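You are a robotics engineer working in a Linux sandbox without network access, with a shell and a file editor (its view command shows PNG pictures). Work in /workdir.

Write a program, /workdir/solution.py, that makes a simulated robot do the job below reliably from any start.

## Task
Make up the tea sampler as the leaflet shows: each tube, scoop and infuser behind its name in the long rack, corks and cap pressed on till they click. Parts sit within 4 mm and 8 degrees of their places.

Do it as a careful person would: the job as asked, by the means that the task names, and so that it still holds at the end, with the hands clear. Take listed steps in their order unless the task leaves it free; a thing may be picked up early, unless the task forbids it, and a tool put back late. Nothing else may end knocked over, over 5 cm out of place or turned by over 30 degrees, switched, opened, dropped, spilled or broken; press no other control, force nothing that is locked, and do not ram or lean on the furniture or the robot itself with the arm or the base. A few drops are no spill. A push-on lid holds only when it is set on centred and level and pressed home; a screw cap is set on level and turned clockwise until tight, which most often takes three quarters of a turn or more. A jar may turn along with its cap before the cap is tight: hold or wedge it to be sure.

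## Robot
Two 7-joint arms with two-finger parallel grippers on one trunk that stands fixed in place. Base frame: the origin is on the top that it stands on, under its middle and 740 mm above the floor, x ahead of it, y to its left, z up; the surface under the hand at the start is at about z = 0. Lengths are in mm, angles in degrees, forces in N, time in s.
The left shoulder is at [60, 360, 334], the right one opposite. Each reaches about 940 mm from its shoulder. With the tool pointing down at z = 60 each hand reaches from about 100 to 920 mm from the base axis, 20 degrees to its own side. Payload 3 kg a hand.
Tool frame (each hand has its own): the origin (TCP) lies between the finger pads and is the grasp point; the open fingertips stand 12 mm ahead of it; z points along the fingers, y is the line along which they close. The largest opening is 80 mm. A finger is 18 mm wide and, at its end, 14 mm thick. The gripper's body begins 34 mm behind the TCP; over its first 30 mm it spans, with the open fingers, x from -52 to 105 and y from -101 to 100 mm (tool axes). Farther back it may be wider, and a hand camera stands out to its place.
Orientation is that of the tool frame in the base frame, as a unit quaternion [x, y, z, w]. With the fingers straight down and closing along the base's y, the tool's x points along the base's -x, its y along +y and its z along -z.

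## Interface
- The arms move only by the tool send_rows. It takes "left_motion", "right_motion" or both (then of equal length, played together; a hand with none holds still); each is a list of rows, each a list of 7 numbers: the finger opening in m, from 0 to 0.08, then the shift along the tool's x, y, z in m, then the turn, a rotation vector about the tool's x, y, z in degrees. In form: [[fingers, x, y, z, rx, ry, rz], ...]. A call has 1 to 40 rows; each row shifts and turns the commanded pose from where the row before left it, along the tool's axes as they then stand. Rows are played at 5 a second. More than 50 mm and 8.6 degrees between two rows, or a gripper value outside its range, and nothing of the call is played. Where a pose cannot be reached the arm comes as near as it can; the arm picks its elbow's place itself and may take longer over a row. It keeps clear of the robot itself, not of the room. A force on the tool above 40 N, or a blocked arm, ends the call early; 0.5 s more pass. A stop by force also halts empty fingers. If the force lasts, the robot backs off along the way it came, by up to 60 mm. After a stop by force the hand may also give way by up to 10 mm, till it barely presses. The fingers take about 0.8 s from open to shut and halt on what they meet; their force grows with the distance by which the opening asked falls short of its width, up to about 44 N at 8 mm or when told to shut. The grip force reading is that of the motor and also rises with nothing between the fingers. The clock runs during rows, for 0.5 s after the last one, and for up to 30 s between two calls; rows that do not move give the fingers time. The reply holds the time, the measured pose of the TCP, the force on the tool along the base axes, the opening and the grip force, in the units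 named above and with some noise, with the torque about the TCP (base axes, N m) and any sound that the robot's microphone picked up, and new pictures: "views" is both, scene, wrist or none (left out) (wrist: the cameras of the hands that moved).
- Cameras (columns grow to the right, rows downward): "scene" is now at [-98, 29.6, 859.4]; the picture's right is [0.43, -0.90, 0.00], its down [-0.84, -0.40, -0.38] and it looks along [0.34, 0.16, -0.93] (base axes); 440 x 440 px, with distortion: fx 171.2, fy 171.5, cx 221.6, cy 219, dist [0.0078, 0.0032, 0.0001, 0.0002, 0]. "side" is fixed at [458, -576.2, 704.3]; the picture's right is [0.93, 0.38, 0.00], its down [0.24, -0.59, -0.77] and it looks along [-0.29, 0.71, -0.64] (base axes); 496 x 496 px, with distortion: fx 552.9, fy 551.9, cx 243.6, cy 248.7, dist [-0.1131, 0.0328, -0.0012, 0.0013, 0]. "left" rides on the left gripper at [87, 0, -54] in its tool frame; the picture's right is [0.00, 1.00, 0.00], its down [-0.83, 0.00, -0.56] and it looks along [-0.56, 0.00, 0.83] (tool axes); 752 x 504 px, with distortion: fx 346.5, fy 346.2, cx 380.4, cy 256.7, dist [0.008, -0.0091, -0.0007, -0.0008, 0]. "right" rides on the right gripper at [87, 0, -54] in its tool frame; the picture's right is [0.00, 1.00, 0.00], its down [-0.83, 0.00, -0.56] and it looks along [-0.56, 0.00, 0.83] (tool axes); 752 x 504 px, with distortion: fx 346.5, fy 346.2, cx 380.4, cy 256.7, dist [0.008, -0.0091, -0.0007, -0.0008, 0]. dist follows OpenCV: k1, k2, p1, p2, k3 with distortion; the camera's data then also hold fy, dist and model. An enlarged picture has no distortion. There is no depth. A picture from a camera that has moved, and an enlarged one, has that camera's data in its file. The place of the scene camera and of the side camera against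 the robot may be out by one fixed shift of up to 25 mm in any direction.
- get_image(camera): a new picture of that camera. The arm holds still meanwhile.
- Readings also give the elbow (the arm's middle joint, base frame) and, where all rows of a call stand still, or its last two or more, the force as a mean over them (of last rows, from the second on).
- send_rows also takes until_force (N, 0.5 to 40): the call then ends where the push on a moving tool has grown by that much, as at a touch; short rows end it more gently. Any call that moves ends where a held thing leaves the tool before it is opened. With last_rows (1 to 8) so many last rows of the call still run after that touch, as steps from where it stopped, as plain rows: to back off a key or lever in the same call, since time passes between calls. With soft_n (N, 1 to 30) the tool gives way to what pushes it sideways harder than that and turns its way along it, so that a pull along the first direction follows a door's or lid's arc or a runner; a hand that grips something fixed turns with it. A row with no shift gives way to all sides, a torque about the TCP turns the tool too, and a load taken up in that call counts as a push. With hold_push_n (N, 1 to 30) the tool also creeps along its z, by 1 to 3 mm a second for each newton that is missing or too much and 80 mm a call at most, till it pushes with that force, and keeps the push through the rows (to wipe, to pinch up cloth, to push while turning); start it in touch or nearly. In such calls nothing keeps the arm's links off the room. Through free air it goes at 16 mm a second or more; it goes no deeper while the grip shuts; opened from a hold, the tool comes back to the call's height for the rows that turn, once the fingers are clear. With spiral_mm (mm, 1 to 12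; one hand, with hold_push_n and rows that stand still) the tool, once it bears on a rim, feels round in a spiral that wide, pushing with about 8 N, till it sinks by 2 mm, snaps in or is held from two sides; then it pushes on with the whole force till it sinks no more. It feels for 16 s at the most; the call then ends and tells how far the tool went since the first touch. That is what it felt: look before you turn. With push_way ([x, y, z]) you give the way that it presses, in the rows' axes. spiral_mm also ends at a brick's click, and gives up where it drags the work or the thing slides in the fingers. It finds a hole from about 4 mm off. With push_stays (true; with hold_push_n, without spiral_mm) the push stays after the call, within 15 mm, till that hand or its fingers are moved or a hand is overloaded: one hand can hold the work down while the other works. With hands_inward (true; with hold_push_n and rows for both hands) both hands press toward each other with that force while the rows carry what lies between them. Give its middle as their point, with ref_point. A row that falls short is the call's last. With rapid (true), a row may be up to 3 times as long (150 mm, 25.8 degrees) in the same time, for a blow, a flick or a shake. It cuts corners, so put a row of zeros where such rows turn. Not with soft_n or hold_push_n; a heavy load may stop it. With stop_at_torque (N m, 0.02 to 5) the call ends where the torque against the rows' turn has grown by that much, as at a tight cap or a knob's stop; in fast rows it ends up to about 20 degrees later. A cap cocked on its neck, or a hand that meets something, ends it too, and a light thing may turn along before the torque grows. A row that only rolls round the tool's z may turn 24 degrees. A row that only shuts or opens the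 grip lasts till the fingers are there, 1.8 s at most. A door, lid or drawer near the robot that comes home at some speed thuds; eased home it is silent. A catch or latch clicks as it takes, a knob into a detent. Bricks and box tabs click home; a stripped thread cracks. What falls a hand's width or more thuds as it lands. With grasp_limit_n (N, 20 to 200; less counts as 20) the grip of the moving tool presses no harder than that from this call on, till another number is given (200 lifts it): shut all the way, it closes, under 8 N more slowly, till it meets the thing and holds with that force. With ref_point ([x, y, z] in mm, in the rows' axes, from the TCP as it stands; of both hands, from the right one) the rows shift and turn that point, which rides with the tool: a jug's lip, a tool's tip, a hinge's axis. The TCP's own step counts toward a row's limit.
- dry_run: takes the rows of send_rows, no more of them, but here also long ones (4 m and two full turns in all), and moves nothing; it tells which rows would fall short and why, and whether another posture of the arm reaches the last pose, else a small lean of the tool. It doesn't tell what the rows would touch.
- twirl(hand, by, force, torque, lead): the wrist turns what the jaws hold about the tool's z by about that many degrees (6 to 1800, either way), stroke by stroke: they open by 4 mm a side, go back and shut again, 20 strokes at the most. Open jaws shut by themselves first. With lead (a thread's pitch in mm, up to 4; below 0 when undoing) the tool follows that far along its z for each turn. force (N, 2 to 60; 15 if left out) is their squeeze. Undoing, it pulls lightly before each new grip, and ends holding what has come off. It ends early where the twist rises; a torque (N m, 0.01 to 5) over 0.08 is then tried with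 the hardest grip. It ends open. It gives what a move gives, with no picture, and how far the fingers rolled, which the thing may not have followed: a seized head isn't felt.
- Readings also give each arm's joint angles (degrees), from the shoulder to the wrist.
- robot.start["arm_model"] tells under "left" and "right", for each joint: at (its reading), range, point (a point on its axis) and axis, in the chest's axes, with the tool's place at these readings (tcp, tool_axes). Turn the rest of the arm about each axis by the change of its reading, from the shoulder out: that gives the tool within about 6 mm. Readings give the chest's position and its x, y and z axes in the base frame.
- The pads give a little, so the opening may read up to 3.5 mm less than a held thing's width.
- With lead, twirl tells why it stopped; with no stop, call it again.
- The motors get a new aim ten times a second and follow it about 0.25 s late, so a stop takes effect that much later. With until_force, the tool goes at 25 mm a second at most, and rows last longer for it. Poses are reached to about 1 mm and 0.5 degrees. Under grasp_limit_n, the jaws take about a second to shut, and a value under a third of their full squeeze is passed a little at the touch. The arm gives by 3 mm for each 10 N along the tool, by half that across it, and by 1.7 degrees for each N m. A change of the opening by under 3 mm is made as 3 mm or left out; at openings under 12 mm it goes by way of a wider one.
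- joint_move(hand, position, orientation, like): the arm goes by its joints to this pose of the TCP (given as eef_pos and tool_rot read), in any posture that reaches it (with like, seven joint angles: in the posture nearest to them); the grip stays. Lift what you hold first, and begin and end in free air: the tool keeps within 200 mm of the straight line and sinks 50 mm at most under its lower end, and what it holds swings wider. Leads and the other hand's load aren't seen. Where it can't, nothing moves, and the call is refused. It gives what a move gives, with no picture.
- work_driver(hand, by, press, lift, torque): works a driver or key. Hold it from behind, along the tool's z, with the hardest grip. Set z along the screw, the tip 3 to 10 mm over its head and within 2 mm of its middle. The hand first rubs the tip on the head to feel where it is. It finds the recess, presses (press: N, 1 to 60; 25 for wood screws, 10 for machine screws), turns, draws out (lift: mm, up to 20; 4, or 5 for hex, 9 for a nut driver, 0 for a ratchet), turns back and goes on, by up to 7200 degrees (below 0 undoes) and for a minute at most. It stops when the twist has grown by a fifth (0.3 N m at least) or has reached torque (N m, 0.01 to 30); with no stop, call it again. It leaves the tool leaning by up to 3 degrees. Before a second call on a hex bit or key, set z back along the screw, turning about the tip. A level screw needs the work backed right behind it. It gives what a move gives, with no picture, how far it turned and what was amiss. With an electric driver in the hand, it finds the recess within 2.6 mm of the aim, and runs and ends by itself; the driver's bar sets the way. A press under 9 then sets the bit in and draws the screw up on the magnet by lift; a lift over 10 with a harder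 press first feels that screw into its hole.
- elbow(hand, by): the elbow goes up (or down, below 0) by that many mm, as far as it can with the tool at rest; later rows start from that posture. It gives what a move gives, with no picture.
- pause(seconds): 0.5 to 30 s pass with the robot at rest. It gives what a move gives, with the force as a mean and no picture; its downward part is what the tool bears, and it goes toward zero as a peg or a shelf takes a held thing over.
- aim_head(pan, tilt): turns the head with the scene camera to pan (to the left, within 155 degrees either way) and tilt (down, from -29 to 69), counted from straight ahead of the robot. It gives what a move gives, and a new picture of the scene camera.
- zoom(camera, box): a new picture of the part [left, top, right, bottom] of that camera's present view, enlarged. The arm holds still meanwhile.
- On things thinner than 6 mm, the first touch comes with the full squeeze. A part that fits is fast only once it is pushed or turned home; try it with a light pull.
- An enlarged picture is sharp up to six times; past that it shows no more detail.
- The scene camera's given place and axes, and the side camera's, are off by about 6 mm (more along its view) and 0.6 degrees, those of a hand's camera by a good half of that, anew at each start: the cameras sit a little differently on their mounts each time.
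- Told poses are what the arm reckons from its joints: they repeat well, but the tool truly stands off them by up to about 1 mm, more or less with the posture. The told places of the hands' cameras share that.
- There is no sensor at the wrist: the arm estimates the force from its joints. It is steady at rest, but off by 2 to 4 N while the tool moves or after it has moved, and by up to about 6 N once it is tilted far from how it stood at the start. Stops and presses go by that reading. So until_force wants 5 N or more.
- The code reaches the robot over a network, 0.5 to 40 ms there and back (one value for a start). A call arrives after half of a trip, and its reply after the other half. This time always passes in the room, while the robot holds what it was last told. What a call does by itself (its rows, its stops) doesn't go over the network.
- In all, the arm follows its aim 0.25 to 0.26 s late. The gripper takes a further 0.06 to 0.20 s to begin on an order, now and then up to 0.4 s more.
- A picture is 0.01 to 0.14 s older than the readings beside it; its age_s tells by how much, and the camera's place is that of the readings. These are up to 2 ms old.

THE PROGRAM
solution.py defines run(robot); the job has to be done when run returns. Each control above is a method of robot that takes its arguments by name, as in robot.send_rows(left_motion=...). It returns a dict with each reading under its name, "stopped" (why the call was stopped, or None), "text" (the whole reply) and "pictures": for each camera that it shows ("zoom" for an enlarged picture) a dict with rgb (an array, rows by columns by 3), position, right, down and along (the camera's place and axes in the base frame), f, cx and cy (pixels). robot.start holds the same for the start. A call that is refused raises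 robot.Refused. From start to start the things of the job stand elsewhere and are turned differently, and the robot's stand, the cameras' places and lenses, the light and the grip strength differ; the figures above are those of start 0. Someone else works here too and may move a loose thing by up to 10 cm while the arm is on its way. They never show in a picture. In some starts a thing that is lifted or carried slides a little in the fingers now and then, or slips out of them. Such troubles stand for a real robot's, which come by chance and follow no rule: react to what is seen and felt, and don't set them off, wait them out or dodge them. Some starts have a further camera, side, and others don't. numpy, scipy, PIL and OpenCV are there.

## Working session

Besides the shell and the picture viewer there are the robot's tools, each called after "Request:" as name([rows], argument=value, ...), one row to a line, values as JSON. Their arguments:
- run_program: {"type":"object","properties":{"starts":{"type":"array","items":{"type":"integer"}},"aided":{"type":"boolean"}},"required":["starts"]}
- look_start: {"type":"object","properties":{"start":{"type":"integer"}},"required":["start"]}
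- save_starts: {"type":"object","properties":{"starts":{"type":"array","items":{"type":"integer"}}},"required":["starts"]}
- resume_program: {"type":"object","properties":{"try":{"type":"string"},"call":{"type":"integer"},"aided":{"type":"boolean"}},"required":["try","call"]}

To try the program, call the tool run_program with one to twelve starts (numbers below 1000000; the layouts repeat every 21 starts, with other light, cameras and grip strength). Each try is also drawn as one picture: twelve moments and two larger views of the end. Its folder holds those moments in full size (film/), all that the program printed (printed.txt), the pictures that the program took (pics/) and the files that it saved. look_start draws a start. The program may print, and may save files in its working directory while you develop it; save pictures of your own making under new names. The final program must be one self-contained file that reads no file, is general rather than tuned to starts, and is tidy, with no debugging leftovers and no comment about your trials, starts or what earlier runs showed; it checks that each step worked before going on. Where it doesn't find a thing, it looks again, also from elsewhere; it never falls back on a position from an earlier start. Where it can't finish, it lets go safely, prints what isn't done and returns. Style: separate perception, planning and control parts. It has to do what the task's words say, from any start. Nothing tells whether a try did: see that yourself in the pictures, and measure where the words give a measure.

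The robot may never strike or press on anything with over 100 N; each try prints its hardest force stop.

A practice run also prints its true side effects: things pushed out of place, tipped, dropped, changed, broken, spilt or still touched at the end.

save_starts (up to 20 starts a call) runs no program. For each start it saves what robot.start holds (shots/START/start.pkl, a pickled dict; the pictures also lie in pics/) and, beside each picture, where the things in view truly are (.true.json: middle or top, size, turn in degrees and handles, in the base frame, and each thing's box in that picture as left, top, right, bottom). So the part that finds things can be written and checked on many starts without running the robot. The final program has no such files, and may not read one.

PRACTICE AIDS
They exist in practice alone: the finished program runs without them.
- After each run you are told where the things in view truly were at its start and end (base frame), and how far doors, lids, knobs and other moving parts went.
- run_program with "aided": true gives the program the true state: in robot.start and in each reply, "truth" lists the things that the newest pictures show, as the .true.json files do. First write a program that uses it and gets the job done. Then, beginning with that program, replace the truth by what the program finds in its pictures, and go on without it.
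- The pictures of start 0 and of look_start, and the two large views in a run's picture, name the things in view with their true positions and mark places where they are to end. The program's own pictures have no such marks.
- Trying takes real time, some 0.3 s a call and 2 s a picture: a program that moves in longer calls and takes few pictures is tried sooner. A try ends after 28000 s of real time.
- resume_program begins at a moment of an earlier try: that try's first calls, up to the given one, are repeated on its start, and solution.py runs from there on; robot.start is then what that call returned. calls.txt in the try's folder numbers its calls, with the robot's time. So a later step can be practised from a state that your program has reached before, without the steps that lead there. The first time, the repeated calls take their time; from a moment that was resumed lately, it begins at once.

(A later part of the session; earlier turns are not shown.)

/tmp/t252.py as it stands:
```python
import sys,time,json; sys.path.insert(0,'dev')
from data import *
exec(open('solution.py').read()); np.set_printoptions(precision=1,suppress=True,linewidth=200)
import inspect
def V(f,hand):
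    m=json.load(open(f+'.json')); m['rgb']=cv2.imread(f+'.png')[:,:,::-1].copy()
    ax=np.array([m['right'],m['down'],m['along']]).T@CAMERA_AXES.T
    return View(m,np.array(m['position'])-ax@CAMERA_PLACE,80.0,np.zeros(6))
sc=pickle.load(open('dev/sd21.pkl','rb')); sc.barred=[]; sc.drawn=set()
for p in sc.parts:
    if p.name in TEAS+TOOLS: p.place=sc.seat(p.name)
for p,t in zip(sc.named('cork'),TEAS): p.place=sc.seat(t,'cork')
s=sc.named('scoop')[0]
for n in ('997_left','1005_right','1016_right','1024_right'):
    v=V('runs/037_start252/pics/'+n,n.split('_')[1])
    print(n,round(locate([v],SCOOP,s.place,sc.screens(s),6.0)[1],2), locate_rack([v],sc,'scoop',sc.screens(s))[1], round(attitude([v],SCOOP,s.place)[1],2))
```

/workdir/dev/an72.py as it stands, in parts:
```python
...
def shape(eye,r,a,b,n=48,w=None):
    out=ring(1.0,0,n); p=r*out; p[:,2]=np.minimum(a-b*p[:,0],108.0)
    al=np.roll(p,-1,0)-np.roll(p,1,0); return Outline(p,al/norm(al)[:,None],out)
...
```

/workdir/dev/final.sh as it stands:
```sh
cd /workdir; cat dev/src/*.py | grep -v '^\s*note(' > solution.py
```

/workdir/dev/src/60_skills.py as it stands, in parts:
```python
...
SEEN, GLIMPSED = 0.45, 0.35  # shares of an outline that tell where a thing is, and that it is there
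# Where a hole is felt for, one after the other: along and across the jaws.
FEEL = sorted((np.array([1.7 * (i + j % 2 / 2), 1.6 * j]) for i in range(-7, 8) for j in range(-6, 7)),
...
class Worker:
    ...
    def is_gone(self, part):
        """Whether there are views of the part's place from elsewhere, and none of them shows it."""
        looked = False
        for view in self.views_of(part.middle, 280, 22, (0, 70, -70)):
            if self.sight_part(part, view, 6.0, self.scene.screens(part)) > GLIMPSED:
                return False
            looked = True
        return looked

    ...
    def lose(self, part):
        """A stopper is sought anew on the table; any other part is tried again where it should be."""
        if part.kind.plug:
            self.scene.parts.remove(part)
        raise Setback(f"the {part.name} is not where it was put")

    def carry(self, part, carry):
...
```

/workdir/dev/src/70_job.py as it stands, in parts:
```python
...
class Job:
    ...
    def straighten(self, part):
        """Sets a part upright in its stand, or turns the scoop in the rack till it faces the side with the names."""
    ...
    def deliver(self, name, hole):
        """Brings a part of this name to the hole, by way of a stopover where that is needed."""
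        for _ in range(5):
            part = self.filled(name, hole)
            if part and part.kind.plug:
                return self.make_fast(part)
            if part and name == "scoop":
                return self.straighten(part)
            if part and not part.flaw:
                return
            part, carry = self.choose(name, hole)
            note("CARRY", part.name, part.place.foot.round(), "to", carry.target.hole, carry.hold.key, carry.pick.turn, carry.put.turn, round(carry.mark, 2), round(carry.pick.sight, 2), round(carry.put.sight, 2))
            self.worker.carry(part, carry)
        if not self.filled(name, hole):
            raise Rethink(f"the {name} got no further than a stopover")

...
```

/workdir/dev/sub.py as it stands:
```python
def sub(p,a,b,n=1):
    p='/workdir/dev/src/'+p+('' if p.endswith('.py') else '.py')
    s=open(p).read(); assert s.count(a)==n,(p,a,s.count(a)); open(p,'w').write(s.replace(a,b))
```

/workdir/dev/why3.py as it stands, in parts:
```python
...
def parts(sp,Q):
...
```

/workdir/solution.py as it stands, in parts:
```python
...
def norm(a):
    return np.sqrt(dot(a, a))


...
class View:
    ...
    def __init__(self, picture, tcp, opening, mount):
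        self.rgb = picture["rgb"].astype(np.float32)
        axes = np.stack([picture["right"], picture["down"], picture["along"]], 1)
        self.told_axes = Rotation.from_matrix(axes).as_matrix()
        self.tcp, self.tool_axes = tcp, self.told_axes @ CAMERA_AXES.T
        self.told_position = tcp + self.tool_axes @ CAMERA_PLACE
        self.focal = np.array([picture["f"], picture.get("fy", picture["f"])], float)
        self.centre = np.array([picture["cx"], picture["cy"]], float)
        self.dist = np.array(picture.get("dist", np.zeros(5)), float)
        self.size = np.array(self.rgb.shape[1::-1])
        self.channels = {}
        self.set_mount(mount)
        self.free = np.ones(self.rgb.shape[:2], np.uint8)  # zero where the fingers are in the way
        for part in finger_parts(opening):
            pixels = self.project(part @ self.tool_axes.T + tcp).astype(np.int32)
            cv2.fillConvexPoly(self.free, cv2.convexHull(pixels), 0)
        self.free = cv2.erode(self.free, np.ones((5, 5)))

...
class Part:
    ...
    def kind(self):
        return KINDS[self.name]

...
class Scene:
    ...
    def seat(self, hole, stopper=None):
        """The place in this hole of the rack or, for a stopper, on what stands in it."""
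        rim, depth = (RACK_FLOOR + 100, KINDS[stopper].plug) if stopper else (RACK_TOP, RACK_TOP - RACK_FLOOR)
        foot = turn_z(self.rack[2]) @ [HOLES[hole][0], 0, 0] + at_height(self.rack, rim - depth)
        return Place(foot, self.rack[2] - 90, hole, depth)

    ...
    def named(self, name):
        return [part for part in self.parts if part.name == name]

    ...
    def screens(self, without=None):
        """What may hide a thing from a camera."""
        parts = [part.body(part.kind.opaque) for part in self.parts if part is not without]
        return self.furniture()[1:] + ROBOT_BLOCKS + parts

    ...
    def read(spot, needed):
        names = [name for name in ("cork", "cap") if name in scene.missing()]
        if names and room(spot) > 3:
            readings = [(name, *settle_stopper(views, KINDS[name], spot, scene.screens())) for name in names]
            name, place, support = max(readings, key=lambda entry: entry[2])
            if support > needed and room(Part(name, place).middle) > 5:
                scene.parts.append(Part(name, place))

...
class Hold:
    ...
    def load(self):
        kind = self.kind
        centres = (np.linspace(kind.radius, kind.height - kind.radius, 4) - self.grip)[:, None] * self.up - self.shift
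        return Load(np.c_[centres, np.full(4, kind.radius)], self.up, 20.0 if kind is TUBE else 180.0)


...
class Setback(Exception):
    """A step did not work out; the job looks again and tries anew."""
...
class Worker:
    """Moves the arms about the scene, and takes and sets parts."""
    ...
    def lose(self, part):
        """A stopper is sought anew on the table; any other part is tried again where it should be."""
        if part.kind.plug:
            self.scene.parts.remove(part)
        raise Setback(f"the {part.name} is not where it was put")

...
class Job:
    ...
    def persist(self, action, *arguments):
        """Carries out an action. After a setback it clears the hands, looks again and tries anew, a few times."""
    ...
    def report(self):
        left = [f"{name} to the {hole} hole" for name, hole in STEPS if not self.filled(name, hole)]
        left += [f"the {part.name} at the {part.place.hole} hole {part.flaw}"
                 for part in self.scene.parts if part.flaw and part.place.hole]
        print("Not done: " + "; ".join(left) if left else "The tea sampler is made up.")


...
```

View /tmp/a.png

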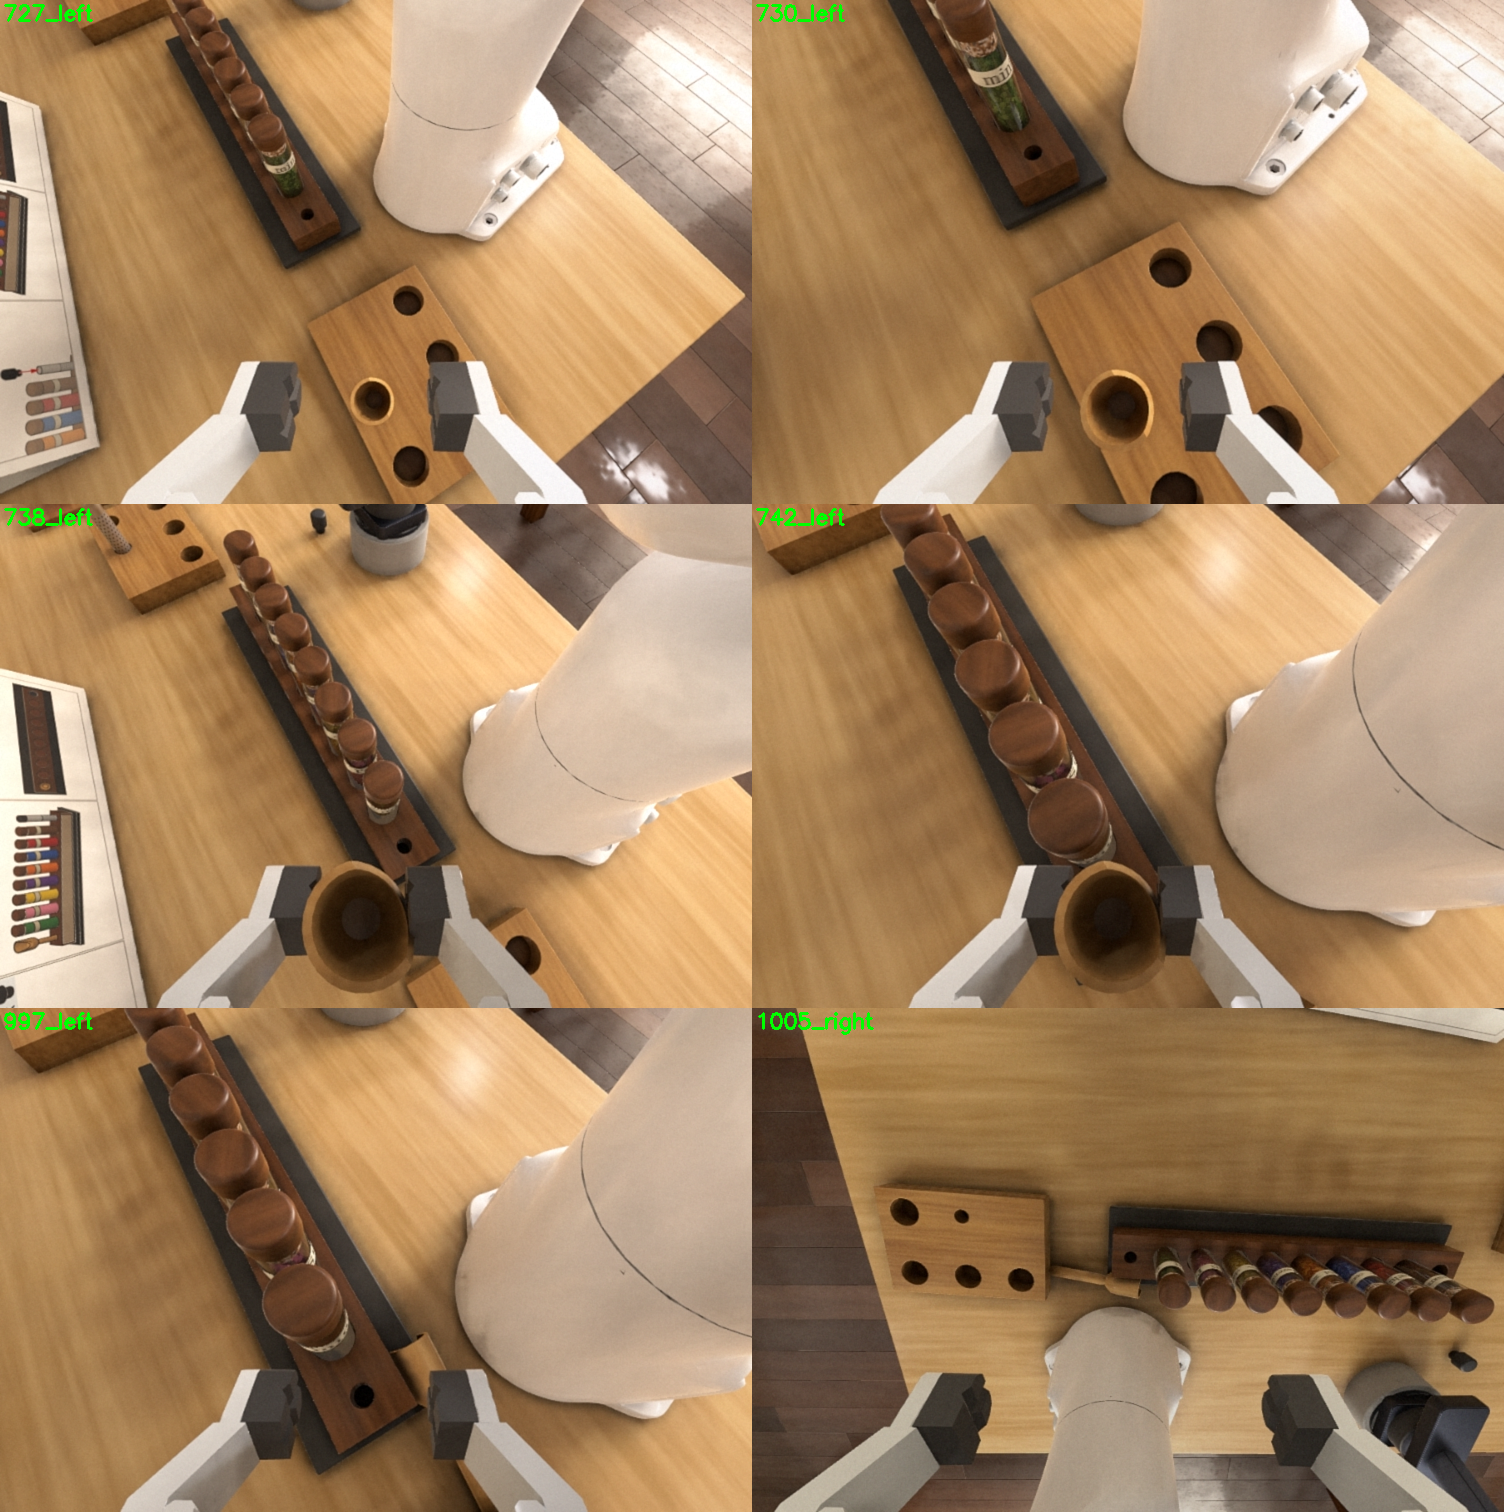

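```bash
cd /workdir; python - <<'E'
import glob,re,collections
low=[];n=collections.Counter();sc=[]
for f in glob.glob('runs/03[24]_*/notes.txt')+glob.glob('runs/03[01]_*/notes.txt'):
    L=[l for l in open(f).read().split('\n') if ' route ' not in l]
    for i,l in enumerate(L):
        m=re.match(r'\d+ see (\w+) \[.*\] ([\d.]+)',l)
        if m and ' feel ' in L[i-1]:
            n[m[1]]+=1
            if m[1]=='scoop': sc.append(float(m[2]))
            if float(m[2])<=.45: low.append((f[5:17],m[1],m[2],[x.split()[-1] for x in L[i+1:i+4] if ' see '+m[1] in x]))
print(sum(n.values()),sorted(sc)[:8],len(sc)); [print(x) for x in low]
E
python - <<'E'
import sys; sys.path.insert(0,'/workdir/dev')
from sub import sub
sub('60_skills.py','''self.scene.screens(part)) > GLIMPSED:
                return False''','''self.scene.screens(part)) > SEEN:
                return False''')
sub('60_skills.py','''        """A stopper is sought anew on the table; any other part is tried again where it should be."""
        if part.kind.plug:
            self.scene.parts.remove(part)
''','''        """A stopper is sought anew on the table; any other part is tried again where it should be."""
        part.flaw = UNSEEN
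        if part.kind.plug:
            self.scene.parts.remove(part)
''')
sub('60_skills.py','''# Where a hole is felt for''','''UNSEEN = "is not to be seen there"
# Where a hole is felt for''')
sub('70_job.py','''            if part and name == "scoop":
                return self.straighten(part)
''','''            if part and name == "scoop":
                if part.flaw == UNSEEN and self.worker.is_gone(part):
                    raise Setback("the scoop is not in its hole")
                return self.straighten(part)
''')
E
sh dev/final.sh; awk 'length>120' solution.py; python dev/lint.py; diff solution.py dev/final_v3.py
```

```text
380 [0.0, 0.1, 0.15, 0.33, 0.38, 0.4, 0.5, 0.56] 42
('032_start174', 'cork', '0.31', ['0.43', '0.57'])
('034_start226', 'scoop', '0.38', ['1.0'])
('030_start84/', 'scoop', '0.0', ['0.54'])
('030_start100', 'scoop', '0.4', ['0.29', '0.12', '0.12'])
('030_start10/', 'scoop', '0.15', ['0.19', '0.25', '0.33'])
('031_start162', 'scoop', '0.33', ['0.96'])
('030_start162', 'scoop', '0.1', ['0.15', '0.25', '0.25'])
1832d1831
< UNSEEN = "is not to be seen there"
1920c1919
<             if self.sight_part(part, view, 6.0, self.scene.screens(part)) > SEEN:
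---
>             if self.sight_part(part, view, 6.0, self.scene.screens(part)) > GLIMPSED:
2155d2153
<         part.flaw = UNSEEN
2371,2372d2368
<                 if part.flaw == UNSEEN and self.worker.is_gone(part):
<                     raise Setback("the scoop is not in its hole")
```

```bash
cd /workdir; cat >> /tmp/t252.py <<'E'
vs=[V('runs/037_start252/pics/'+n,'right') for n in ('1005_right','1016_right','1024_right')]
sc.named('cap')[0].place=sc.seat('infuser','cap')
w=Worker.__new__(Worker); w.scene=sc; w.views_of=lambda *a:iter(vs); w.clear_hands=lambda:None
job=Job.__new__(Job); job.scene=sc; job.worker=w; job.find_stoppers_again=lambda:None
job.rig=type('R',(),{'reading':{'time_s':0}})()
print('gone',w.is_gone(s))
try: w.lose(s)
except Setback as e: print(e)
try: job.persist(job.deliver,'scoop','scoop')
except Setback as e: print('Stopped:',e)
job.report()
E
timeout 60 python /tmp/t252.py | tail -5; cp solution.py dev/final_v4.py
```

```text
Trying again at 0 s: the scoop is not in its hole
Trying again at 0 s: the scoop is not in its hole
Trying again at 0 s: the scoop is not in its hole
Stopped: the scoop is not in its hole
Not done: the scoop at the scoop hole is not to be seen there
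```

Request:
run_program(starts=[251,273,281,283,285])

```text
start 251: the program ran to its end; ended at 1113 s after 752 calls; force stops 0; side effects: none; picture: runs/038_start251/film.png
truly, at the start (base frame, mm): sampler rack middle [260.0, 28.0, 21.0], turned -91.0 degrees; mint tube middle [318.0, -323.0, 56.0], turned -86.0 degrees; rose tube middle [387.0, 284.0, 56.0], turned -71.0 degrees; chamomile tube middle [405.0, -341.0, 56.0], turned -62.0 degrees; lavender tube middle [373.0, 399.0, 56.0], turned -97.0 degrees; marigold tube middle [346.0, -374.0, 56.0], turned -38.0 degrees; cornflower tube middle [441.0, 407.0, 56.0], turned -73.0 degrees; rosehip tube middle [380.0, 342.0, 56.0], turned -86.0 degrees; cinnamon tube middle [290.0, -272.0, 56.0], turned -77.0 degrees; tea scoop middle [448.0, 350.0, 60.0], turned -83.0 degrees; stick infuser middle [377.0, -290.0, 56.0], turned -61.0 degrees; cork stopper middle [461.0, 140.0, 14.0], turned -55.0 degrees; cork stopper middle [93.0, -22.0, 14.0], turned 85.0 degrees; cork stopper middle [144.0, -15.0, 14.0], turned 113.0 degrees; cork stopper middle [431.0, -115.0, 14.0], turned -4.0 degrees; cork stopper middle [104.0, -110.0, 14.0], turned 173.0 degrees
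truly, at the end (base frame, mm): sampler rack middle [260.0, 28.0, 21.0], turned -91.0 degrees; mint tube middle [263.0, 155.0, 62.0], turned 149.0 degrees; rose tube middle [262.0, 118.0, 62.0], turned -72.0 degrees; chamomile tube middle [261.0, 82.0, 62.0], turned -33.0 degrees; lavender tube middle [260.0, 46.0, 62.0], turned -158.0 degrees; marigold tube middle [261.0, 10.0, 62.0], turned -129.0 degrees; cornflower tube middle [259.0, -27.0, 62.0], turned -166.0 degrees; rosehip tube middle [258.0, -61.0, 62.0], turned -117.0 degrees; cinnamon tube middle [257.0, -98.0, 62.0], turned -67.0 degrees; tea scoop middle [264.0, 192.0, 66.0], turned -91.0 degrees; stick infuser middle [257.0, -135.0, 62.0], turned -133.0 degrees; cork stopper middle [263.0, 155.0, 114.0], turned -22.0 degrees; cork stopper middle [260.0, 46.0, 114.0], turned 18.0 degrees; cork stopper middle [261.0, 82.0, 114.0], turned 129.0 degrees; cork stopper middle [259.0, -27.0, 114.0], turned 30.0 degrees; cork stopper middle [258.0, -61.0, 114.0], turned -174.0 degrees
Trying again at 111 s: stopped in row 4 (left hand): the held thing left the tool; the commanded pose is now the measured one
Trying again at 450 s: stopped in row 4 (left hand): the held thing left the tool; the commanded pose is now the measured one
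The tea sampler is made up.

start 273: the program ran to its end; ended at 1300 s after 750 calls; force stops 0; side effects: none; picture: runs/038_start273/film.png
truly, at the start (base frame, mm): sampler rack middle [203.0, 181.0, 21.0], turned -93.0 degrees; mint tube middle [233.0, -157.0, 56.0], turned -113.0 degrees; rose tube middle [176.0, 466.0, 56.0], turned -82.0 degrees; chamomile tube middle [303.0, -213.0, 56.0], turned -89.0 degrees; lavender tube middle [184.0, 581.0, 56.0], turned -108.0 degrees; marigold tube middle [235.0, -215.0, 56.0], turned -65.0 degrees; cornflower tube middle [251.0, 577.0, 56.0], turned -84.0 degrees; rosehip tube middle [180.0, 524.0, 56.0], turned -97.0 degrees; cinnamon tube middle [231.0, -99.0, 56.0], turned -104.0 degrees; tea scoop middle [247.0, 519.0, 60.0], turned -94.0 degrees; stick infuser middle [301.0, -155.0, 56.0], turned -88.0 degrees; cork stopper middle [16.0, 224.0, 14.0], turned 165.0 degrees; cork stopper middle [389.0, 485.0, 14.0], turned -12.0 degrees; cork stopper middle [355.0, 62.0, 14.0], turned 12.0 degrees; cork stopper middle [96.0, 231.0, 14.0], turned 128.0 degrees; cork stopper middle [75.0, 62.0, 14.0], turned -3.0 degrees
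truly, at the end (base frame, mm): sampler rack middle [203.0, 181.0, 21.0], turned -93.0 degrees; mint tube middle [209.0, 307.0, 62.0], turned -162.0 degrees; rose tube middle [208.0, 270.0, 62.0], turned -157.0 degrees; chamomile tube middle [205.0, 235.0, 62.0], turned -152.0 degrees; lavender tube middle [204.0, 199.0, 62.0], turned 141.0 degrees; marigold tube middle [201.0, 163.0, 62.0], turned -147.0 degrees; cornflower tube middle [200.0, 128.0, 62.0], turned 177.0 degrees; rosehip tube middle [198.0, 91.0, 62.0], turned 110.0 degrees; cinnamon tube middle [196.0, 55.0, 62.0], turned -107.0 degrees; tea scoop middle [211.0, 343.0, 66.0], turned -91.0 degrees; stick infuser middle [194.0, 18.0, 62.0], turned -98.0 degrees; cork stopper middle [205.0, 235.0, 114.0], turned 146.0 degrees; cork stopper middle [200.0, 128.0, 114.0], turned 108.0 degrees; cork stopper middle [204.0, 199.0, 114.0], turned 99.0 degrees; cork stopper middle [196.0, 55.0, 114.0], turned 56.0 degrees; cork stopper middle [201.0, 163.0, 114.0], turned -75.0 degrees
Trying again at 444 s: no way there
Trying again at 513 s: no way there
Trying again at 579 s: no way there
Trying again at 787 s: the cork is not where it was
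The tea sampler is made up.

start 281: the program ran to its end; ended at 1334 s after 908 calls; force stops 0; side effects: none; picture: runs/038_start281/film.png
truly, at the start (base frame, mm): sampler rack middle [259.0, 20.0, 21.0], turned 88.0 degrees; mint tube middle [256.0, -312.0, 56.0], turned -116.0 degrees; rose tube middle [264.0, 320.0, 56.0], turned -77.0 degrees; chamomile tube middle [323.0, -372.0, 56.0], turned -92.0 degrees; lavender tube middle [262.0, 436.0, 56.0], turned -103.0 degrees; marigold tube middle [255.0, -370.0, 56.0], turned -68.0 degrees; cornflower tube middle [330.0, 438.0, 56.0], turned -79.0 degrees; rosehip tube middle [263.0, 378.0, 56.0], turned -92.0 degrees; cinnamon tube middle [257.0, -254.0, 56.0], turned -107.0 degrees; tea scoop middle [331.0, 380.0, 60.0], turned -89.0 degrees; stick infuser middle [324.0, -314.0, 56.0], turned -91.0 degrees; cork stopper middle [404.0, 152.0, 14.0], turned 34.0 degrees; cork stopper middle [208.0, 256.0, 14.0], turned -107.0 degrees; cork stopper middle [133.0, -106.0, 14.0], turned -91.0 degrees; cork stopper middle [369.0, 61.0, 14.0], turned 162.0 degrees; cork stopper middle [162.0, 55.0, 14.0], turned 18.0 degrees
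truly, at the end (base frame, mm): sampler rack middle [259.0, 20.0, 21.0], turned 88.0 degrees; mint tube middle [255.0, -105.0, 62.0], turned -88.0 degrees; rose tube middle [256.0, -70.0, 62.0], turned -85.0 degrees; chamomile tube middle [257.0, -34.0, 62.0], turned -85.0 degrees; lavender tube middle [259.0, 2.0, 62.0], turned 21.0 degrees; marigold tube middle [260.0, 38.0, 62.0], turned -175.0 degrees; cornflower tube middle [261.0, 74.0, 62.0], turned -80.0 degrees; rosehip tube middle [263.0, 110.0, 62.0], turned 11.0 degrees; cinnamon tube middle [264.0, 147.0, 62.0], turned 116.0 degrees; tea scoop middle [253.0, -142.0, 66.0], turned 89.0 degrees; stick infuser middle [265.0, 183.0, 62.0], turned -16.0 degrees; cork stopper middle [263.0, 110.0, 114.0], turned 34.0 degrees; cork stopper middle [264.0, 147.0, 114.0], turned -60.0 degrees; cork stopper middle [257.0, -34.0, 114.0], turned -60.0 degrees; cork stopper middle [261.0, 74.0, 114.0], turned -147.0 degrees; cork stopper middle [260.0, 38.0, 114.0], turned 57.0 degrees
Trying again at 148 s: stopped in row 4 (right hand): the held thing left the tool; the commanded pose is now the measured one
The tea sampler is made up.

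start 283: the program ran to its end; ended at 951 s after 674 calls; force stops 0; side effects: none; picture: runs/038_start283/film.png
truly, at the start (base frame, mm): sampler rack middle [288.0, -20.0, 21.0], turned -80.0 degrees; mint tube middle [314.0, -372.0, 56.0], turned -117.0 degrees; rose tube middle [252.0, 241.0, 56.0], turned -77.0 degrees; chamomile tube middle [379.0, -433.0, 56.0], turned -93.0 degrees; lavender tube middle [249.0, 357.0, 56.0], turned -103.0 degrees; marigold tube middle [311.0, -430.0, 56.0], turned -69.0 degrees; cornflower tube middle [317.0, 359.0, 56.0], turned -79.0 degrees; rosehip tube middle [251.0, 299.0, 56.0], turned -92.0 degrees; cinnamon tube middle [316.0, -314.0, 56.0], turned -108.0 degrees; tea scoop middle [319.0, 301.0, 60.0], turned -89.0 degrees; stick infuser middle [382.0, -375.0, 56.0], turned -92.0 degrees; cork stopper middle [144.0, 236.0, 14.0], turned 83.0 degrees; cork stopper middle [126.0, 181.0, 14.0], turned 156.0 degrees; cork stopper middle [99.0, -54.0, 14.0], turned -99.0 degrees; cork stopper middle [489.0, -274.0, 14.0], turned 23.0 degrees; cork stopper middle [107.0, -122.0, 14.0], turned -12.0 degrees
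truly, at the end (base frame, mm): sampler rack middle [288.0, -20.0, 21.0], turned -80.0 degrees; mint tube middle [265.0, 104.0, 62.0], turned -17.0 degrees; rose tube middle [272.0, 69.0, 62.0], turned -96.0 degrees; chamomile tube middle [279.0, 33.0, 62.0], turned -8.0 degrees; lavender tube middle [284.0, -2.0, 62.0], turned -141.0 degrees; marigold tube middle [292.0, -37.0, 62.0], turned 134.0 degrees; cornflower tube middle [298.0, -74.0, 62.0], turned -98.0 degrees; rosehip tube middle [304.0, -108.0, 62.0], turned -111.0 degrees; cinnamon tube middle [311.0, -145.0, 62.0], turned -89.0 degrees; tea scoop middle [258.0, 140.0, 66.0], turned -79.0 degrees; stick infuser middle [317.0, -180.0, 62.0], turned -72.0 degrees; cork stopper middle [265.0, 104.0, 114.0], turned 73.0 degrees; cork stopper middle [272.0, 69.0, 114.0], turned 151.0 degrees; cork stopper middle [279.0, 33.0, 114.0], turned -157.0 degrees; cork stopper middle [311.0, -145.0, 114.0], turned 3.0 degrees; cork stopper middle [292.0, -37.0, 114.0], turned -32.0 degrees
Trying again at 419 s: the cork is not where it was
The tea sampler is made up.

start 285: the program ran to its end; ended at 888 s after 617 calls; force stops 0; side effects: none; picture: runs/038_start285/film.png
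truly, at the start (base frame, mm): sampler rack middle [267.0, 104.0, 21.0], turned -89.0 degrees; mint tube middle [287.0, -219.0, 56.0], turned -102.0 degrees; rose tube middle [300.0, 423.0, 56.0], turned -105.0 degrees; chamomile tube middle [366.0, -260.0, 56.0], turned -78.0 degrees; lavender tube middle [352.0, 527.0, 56.0], turned -131.0 degrees; marigold tube middle [300.0, -276.0, 56.0], turned -54.0 degrees; cornflower tube middle [413.0, 496.0, 56.0], turned -107.0 degrees; rosehip tube middle [326.0, 475.0, 56.0], turned -120.0 degrees; cinnamon tube middle [274.0, -162.0, 56.0], turned -93.0 degrees; tea scoop middle [387.0, 444.0, 60.0], turned -117.0 degrees; stick infuser middle [353.0, -204.0, 56.0], turned -77.0 degrees; cork stopper middle [168.0, 398.0, 14.0], turned -70.0 degrees; cork stopper middle [358.0, 141.0, 14.0], turned -2.0 degrees; cork stopper middle [114.0, 23.0, 14.0], turned -39.0 degrees; cork stopper middle [88.0, 84.0, 14.0], turned 109.0 degrees; cork stopper middle [403.0, -46.0, 14.0], turned -100.0 degrees
truly, at the end (base frame, mm): sampler rack middle [267.0, 104.0, 21.0], turned -89.0 degrees; mint tube middle [263.0, 230.0, 62.0], turned -161.0 degrees; rose tube middle [264.0, 193.0, 62.0], turned -73.0 degrees; chamomile tube middle [266.0, 158.0, 62.0], turned -1.0 degrees; lavender tube middle [266.0, 121.0, 62.0], turned 110.0 degrees; marigold tube middle [267.0, 86.0, 62.0], turned 16.0 degrees; cornflower tube middle [268.0, 50.0, 62.0], turned -171.0 degrees; rosehip tube middle [269.0, 14.0, 62.0], turned 166.0 degrees; cinnamon tube middle [270.0, -23.0, 62.0], turned -91.0 degrees; tea scoop middle [263.0, 267.0, 66.0], turned -88.0 degrees; stick infuser middle [270.0, -60.0, 62.0], turned -45.0 degrees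; cork stopper middle [263.0, 230.0, 114.0], turned -48.0 degrees; cork stopper middle [266.0, 121.0, 114.0], turned -30.0 degrees; cork stopper middle [268.0, 50.0, 114.0], turned -47.0 degrees; cork stopper middle [267.0, 86.0, 114.0], turned 45.0 degrees; cork stopper middle [269.0, 14.0, 114.0], turned -93.0 degrees
The tea sampler is made up.
```

```bash
cd /workdir; cmp solution.py runs/038_start285/solution.py && echo same; python - <<'E'
import numpy as np,glob,cv2,json
T={255:((260,320,-90),[(261,482),(259,446),(260,410),(260,374),(260,338),(260,303),(260,267),(260,231),(260,195),(260,156)],-90),
256:((277,242,-86),[(265,405),(267,367),(269,332),(273,296),(276,260),(278,224),(281,189),(284,153),(287,116),(289,79)],-86),
257:((247,76,-87),[(239,239),(240,203),(242,167),(244,130),(245,94),(248,59),(250,23),(251,-14),(254,-50),(256,-86)],-87),
258:((266,19,-88),[(263,181),(262,145),(263,109),(265,73),(266,38),(268,1),(268,-35),(270,-71),(270,-106),(273,-144)],-88),
259:((228,-20,-83),[(208,142),(212,105),(216,69),(222,34),(226,-3),(231,-37),(235,-73),(239,-109),(244,-145),(249,-181)],-82),
269:((253,34,-91),[(256,196),(255,160),(255,125),(253,88),(253,53),(253,15),(252,-19),(251,-55),(251,-93),(250,-129)],-92),
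270:((306,212,-101),[(339,371),(332,336),(324,300),(318,264),(310,230),(302,195),(296,159),(288,124),(281,89),(273,52)],-101),
251:((260,28,-91),[(264,192),(263,155),(262,118),(261,82),(260,46),(261,10),(259,-27),(258,-61),(257,-98),(257,-135)],-91),
273:((203,181,-93),[(211,343),(209,307),(208,270),(205,235),(204,199),(201,163),(200,128),(198,91),(196,55),(194,18)],-91),
281:((259,20,88),[(253,-142),(255,-105),(256,-70),(257,-34),(259,2),(260,38),(261,74),(263,110),(264,147),(265,183)],89),
283:((288,-20,-80),[(258,140),(265,104),(272,69),(279,33),(284,-2),(292,-37),(298,-74),(304,-108),(311,-145),(317,-180)],-79),
285:((267,104,-89),[(263,267),(263,230),(264,193),(266,158),(266,121),(267,86),(268,50),(269,14),(270,-23),(270,-60)],-88)}
a=np.array([-162.5]+[-126+36*i for i in range(8)]+[163])
for n,(r,p,y) in T.items():
    d=np.array([np.cos(np.radians(r[2])),np.sin(np.radians(r[2]))]); print(n,np.linalg.norm(np.array(p)-r[:2]-a[:,None]*d,axis=1).max().round(1),y-r[2],end=' | ')
ims=[]
for n in (257,258,259,269,270,251,273,281,283,285):
    f=glob.glob(f'runs/03[78]_start{n}/film.png')[0]; im=cv2.imread(sorted(glob.glob(f[:-4]+'/*.png'))[-1]); h,w=im.shape[:2]
    m=json.load(open(f[:-8]+'pics/000_scene.json')); q=np.array([*T[n][0][:2],70])-m['position']; z=q@m['along']
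    s=w/(2*m['cx']) if abs(w/(2*m['cx'])-1)>.2 else 1
    u,v=s*(m['cx']+m['f']*(q@m['right'])/z),s*(m['cy']+m['f']*(q@m['down'])/z); k=3.4/s
    c=cv2.warpAffine(im,np.array([[k,0,190-k*u],[0,k,190-k*v]]),(380,380),flags=cv2.INTER_CUBIC); cv2.putText(c,str(n),(4,22),0,.7,(0,255,0),2); ims.append(c)
cv2.imwrite('/tmp/a.png',np.vstack([np.hstack(ims[:5]),np.hstack(ims[5:])]))
E
```

```text
same
255 1.1 0 | 256 1.7 0 | 257 1.2 0 | 258 2.7 0 | 259 1.4 1 | 269 1.1 -1 | 270 2.1 0 | 251 1.9 0 | 273 1.1 2 | 281 1.2 1 | 283 1.8 1 | 285 1.8 1 | 
```

View /tmp/a.png

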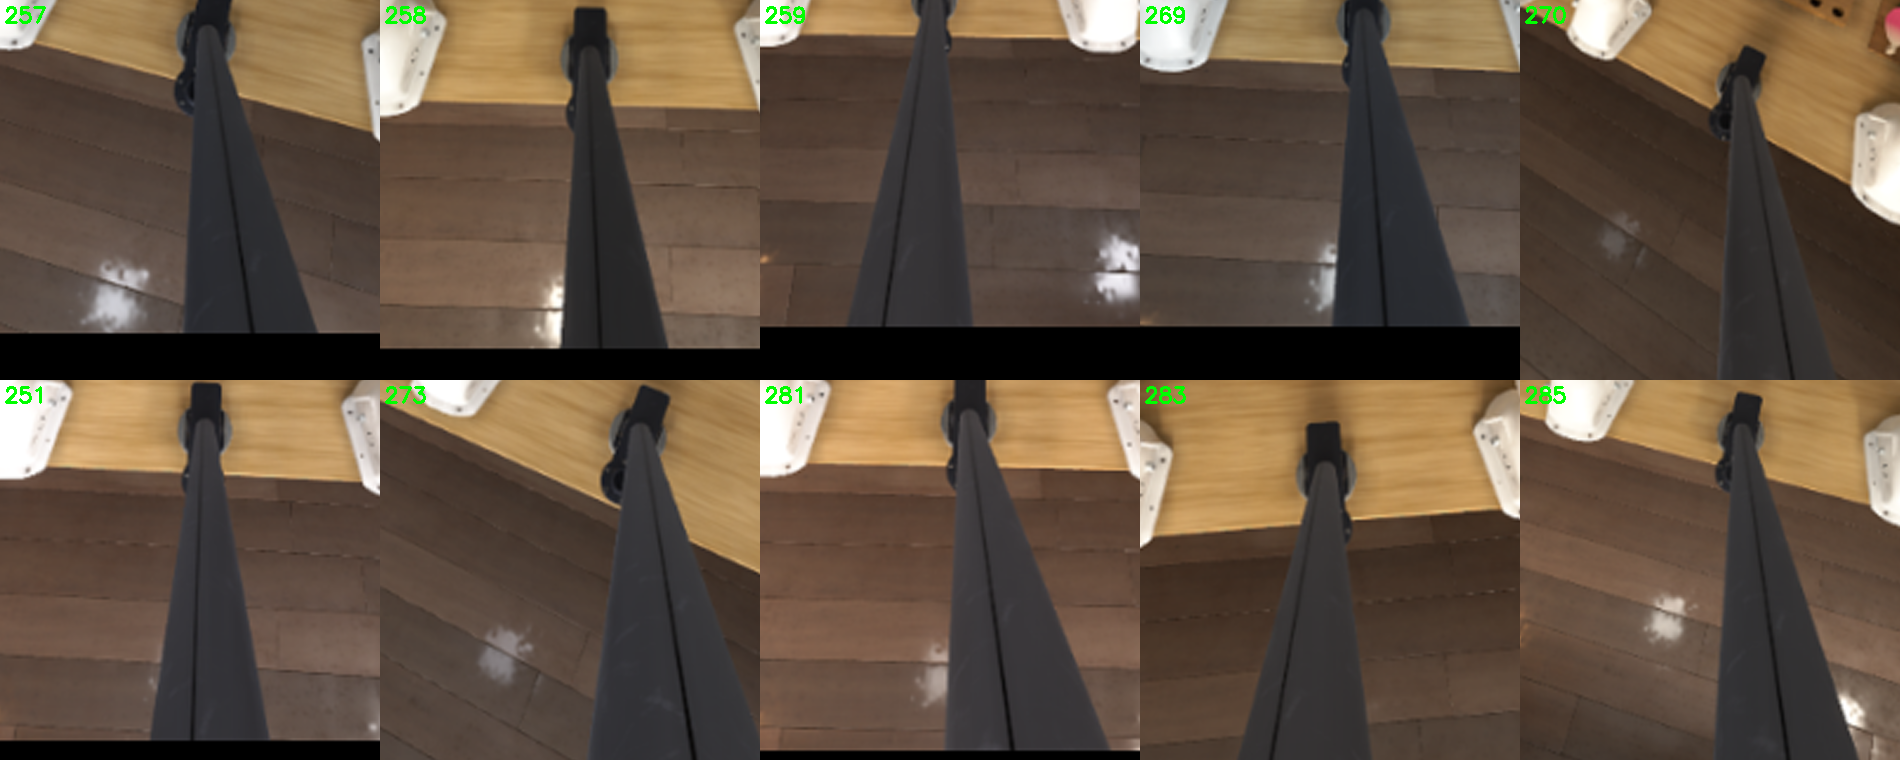

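```bash
cd /workdir; python - <<'E'
import numpy as np,glob,cv2
ims=[]
for n in (257,258,259,269,270,251,273,281,283,285):
    f=glob.glob(f'runs/03[78]_start{n}/film.png')[0]; im=cv2.imread(sorted(glob.glob(f[:-4]+'/*.png'))[-1]); h,w=im.shape[:2]
    c=cv2.resize(im[int(.36*h):int(.58*h),int(.33*w):int(.70*w)],(629,374),interpolation=cv2.INTER_CUBIC); cv2.putText(c,str(n),(4,22),0,.7,(0,255,0),2); ims.append(c)
ims+=[ims[0]*0]*2
cv2.imwrite('/tmp/a.png',np.vstack([np.hstack(ims[i:i+3]) for i in range(0,12,3)]))
E
```

```text
(no output)
```

View /tmp/a.png

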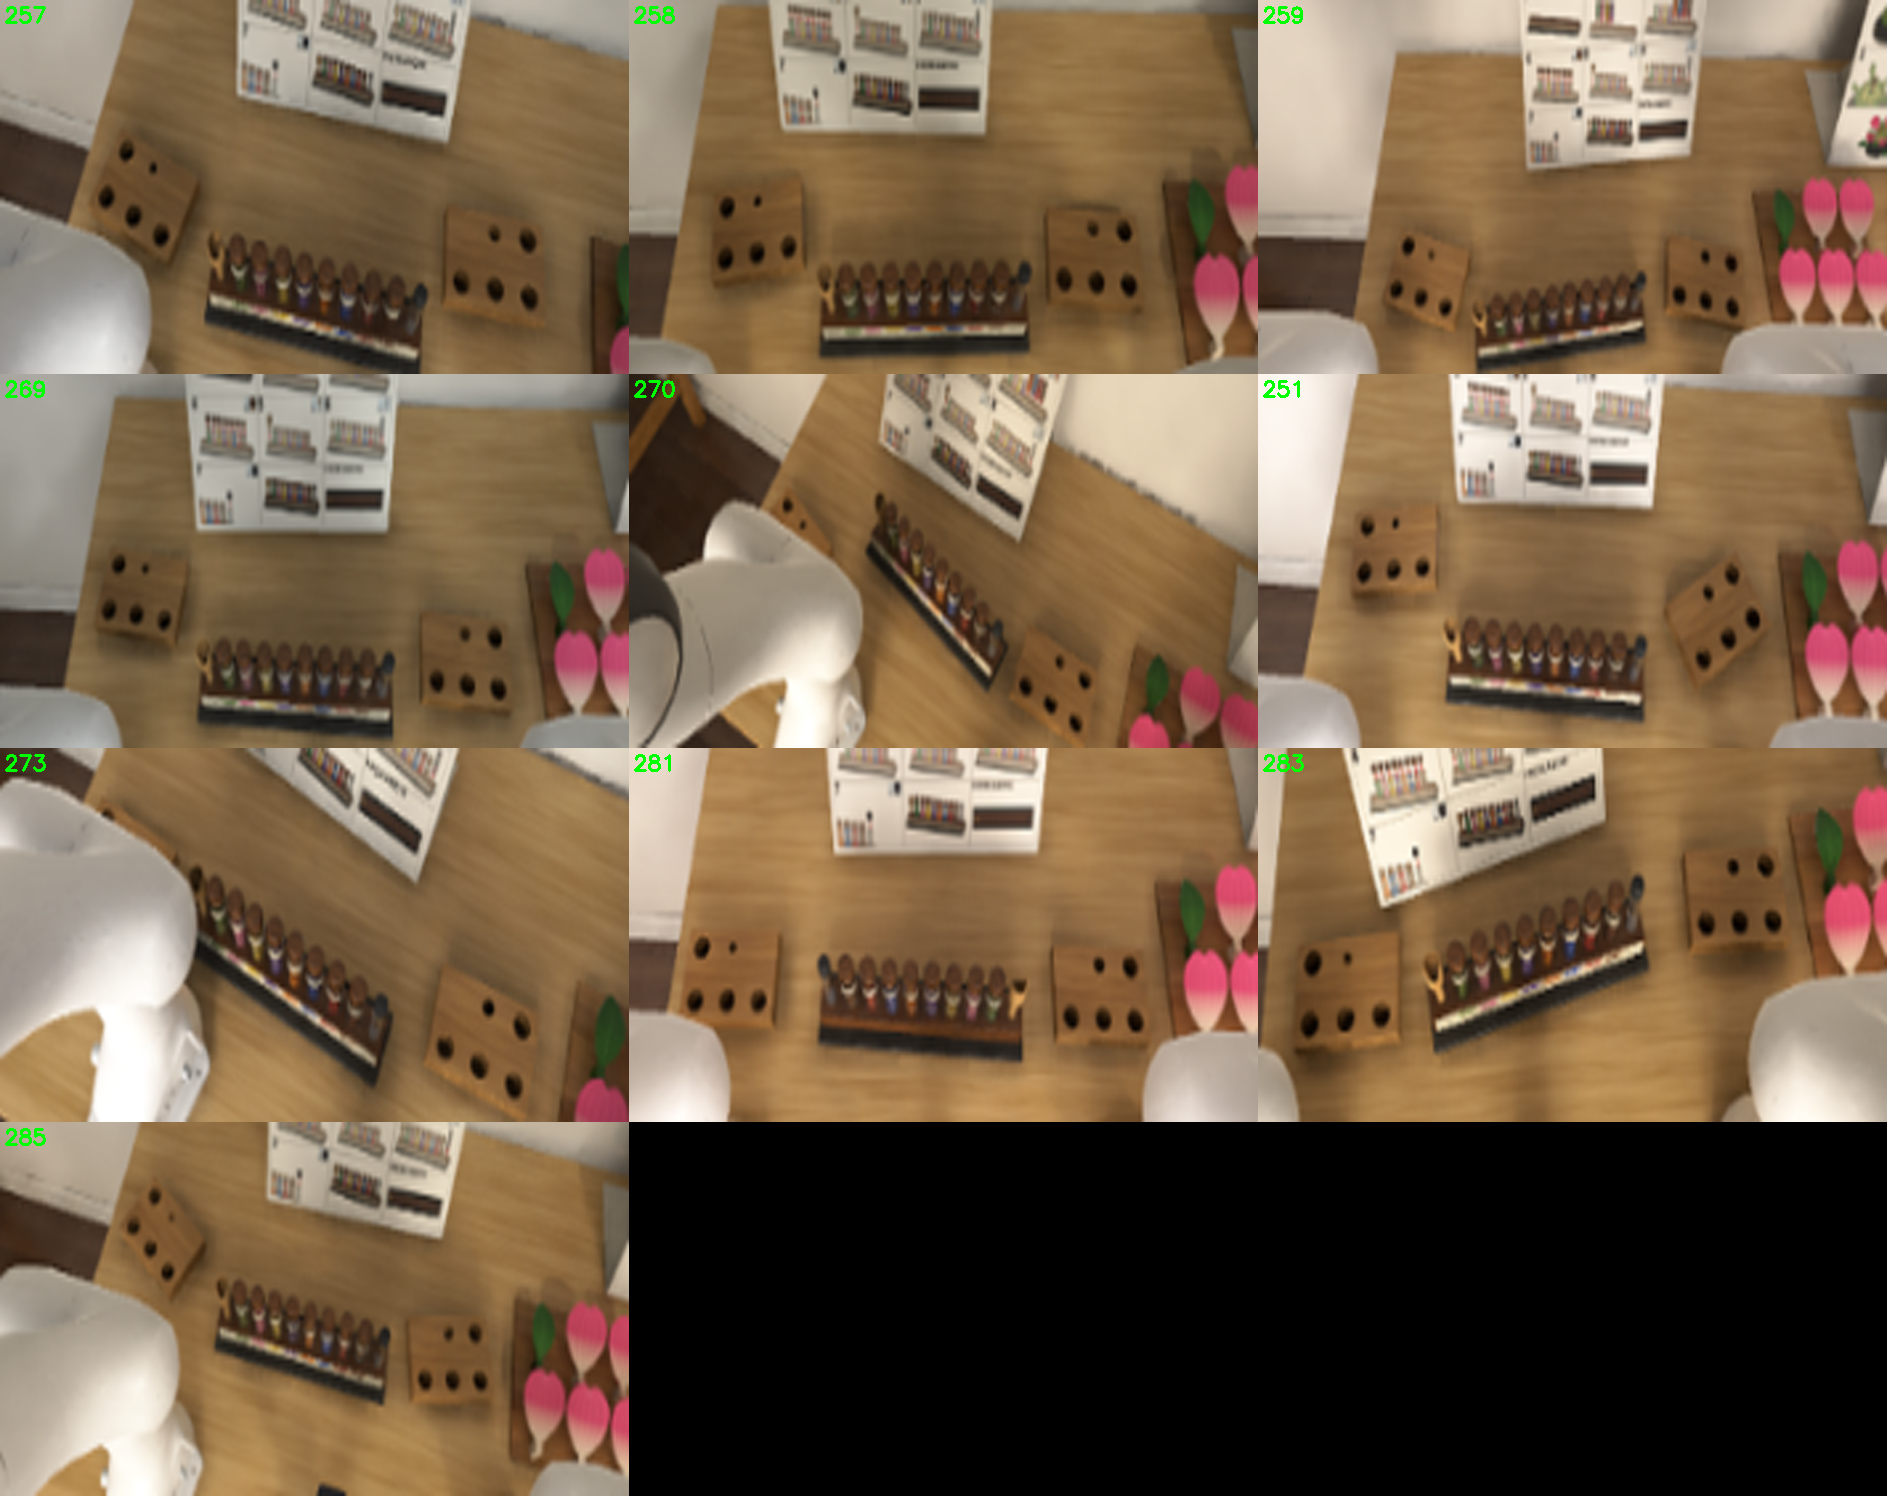

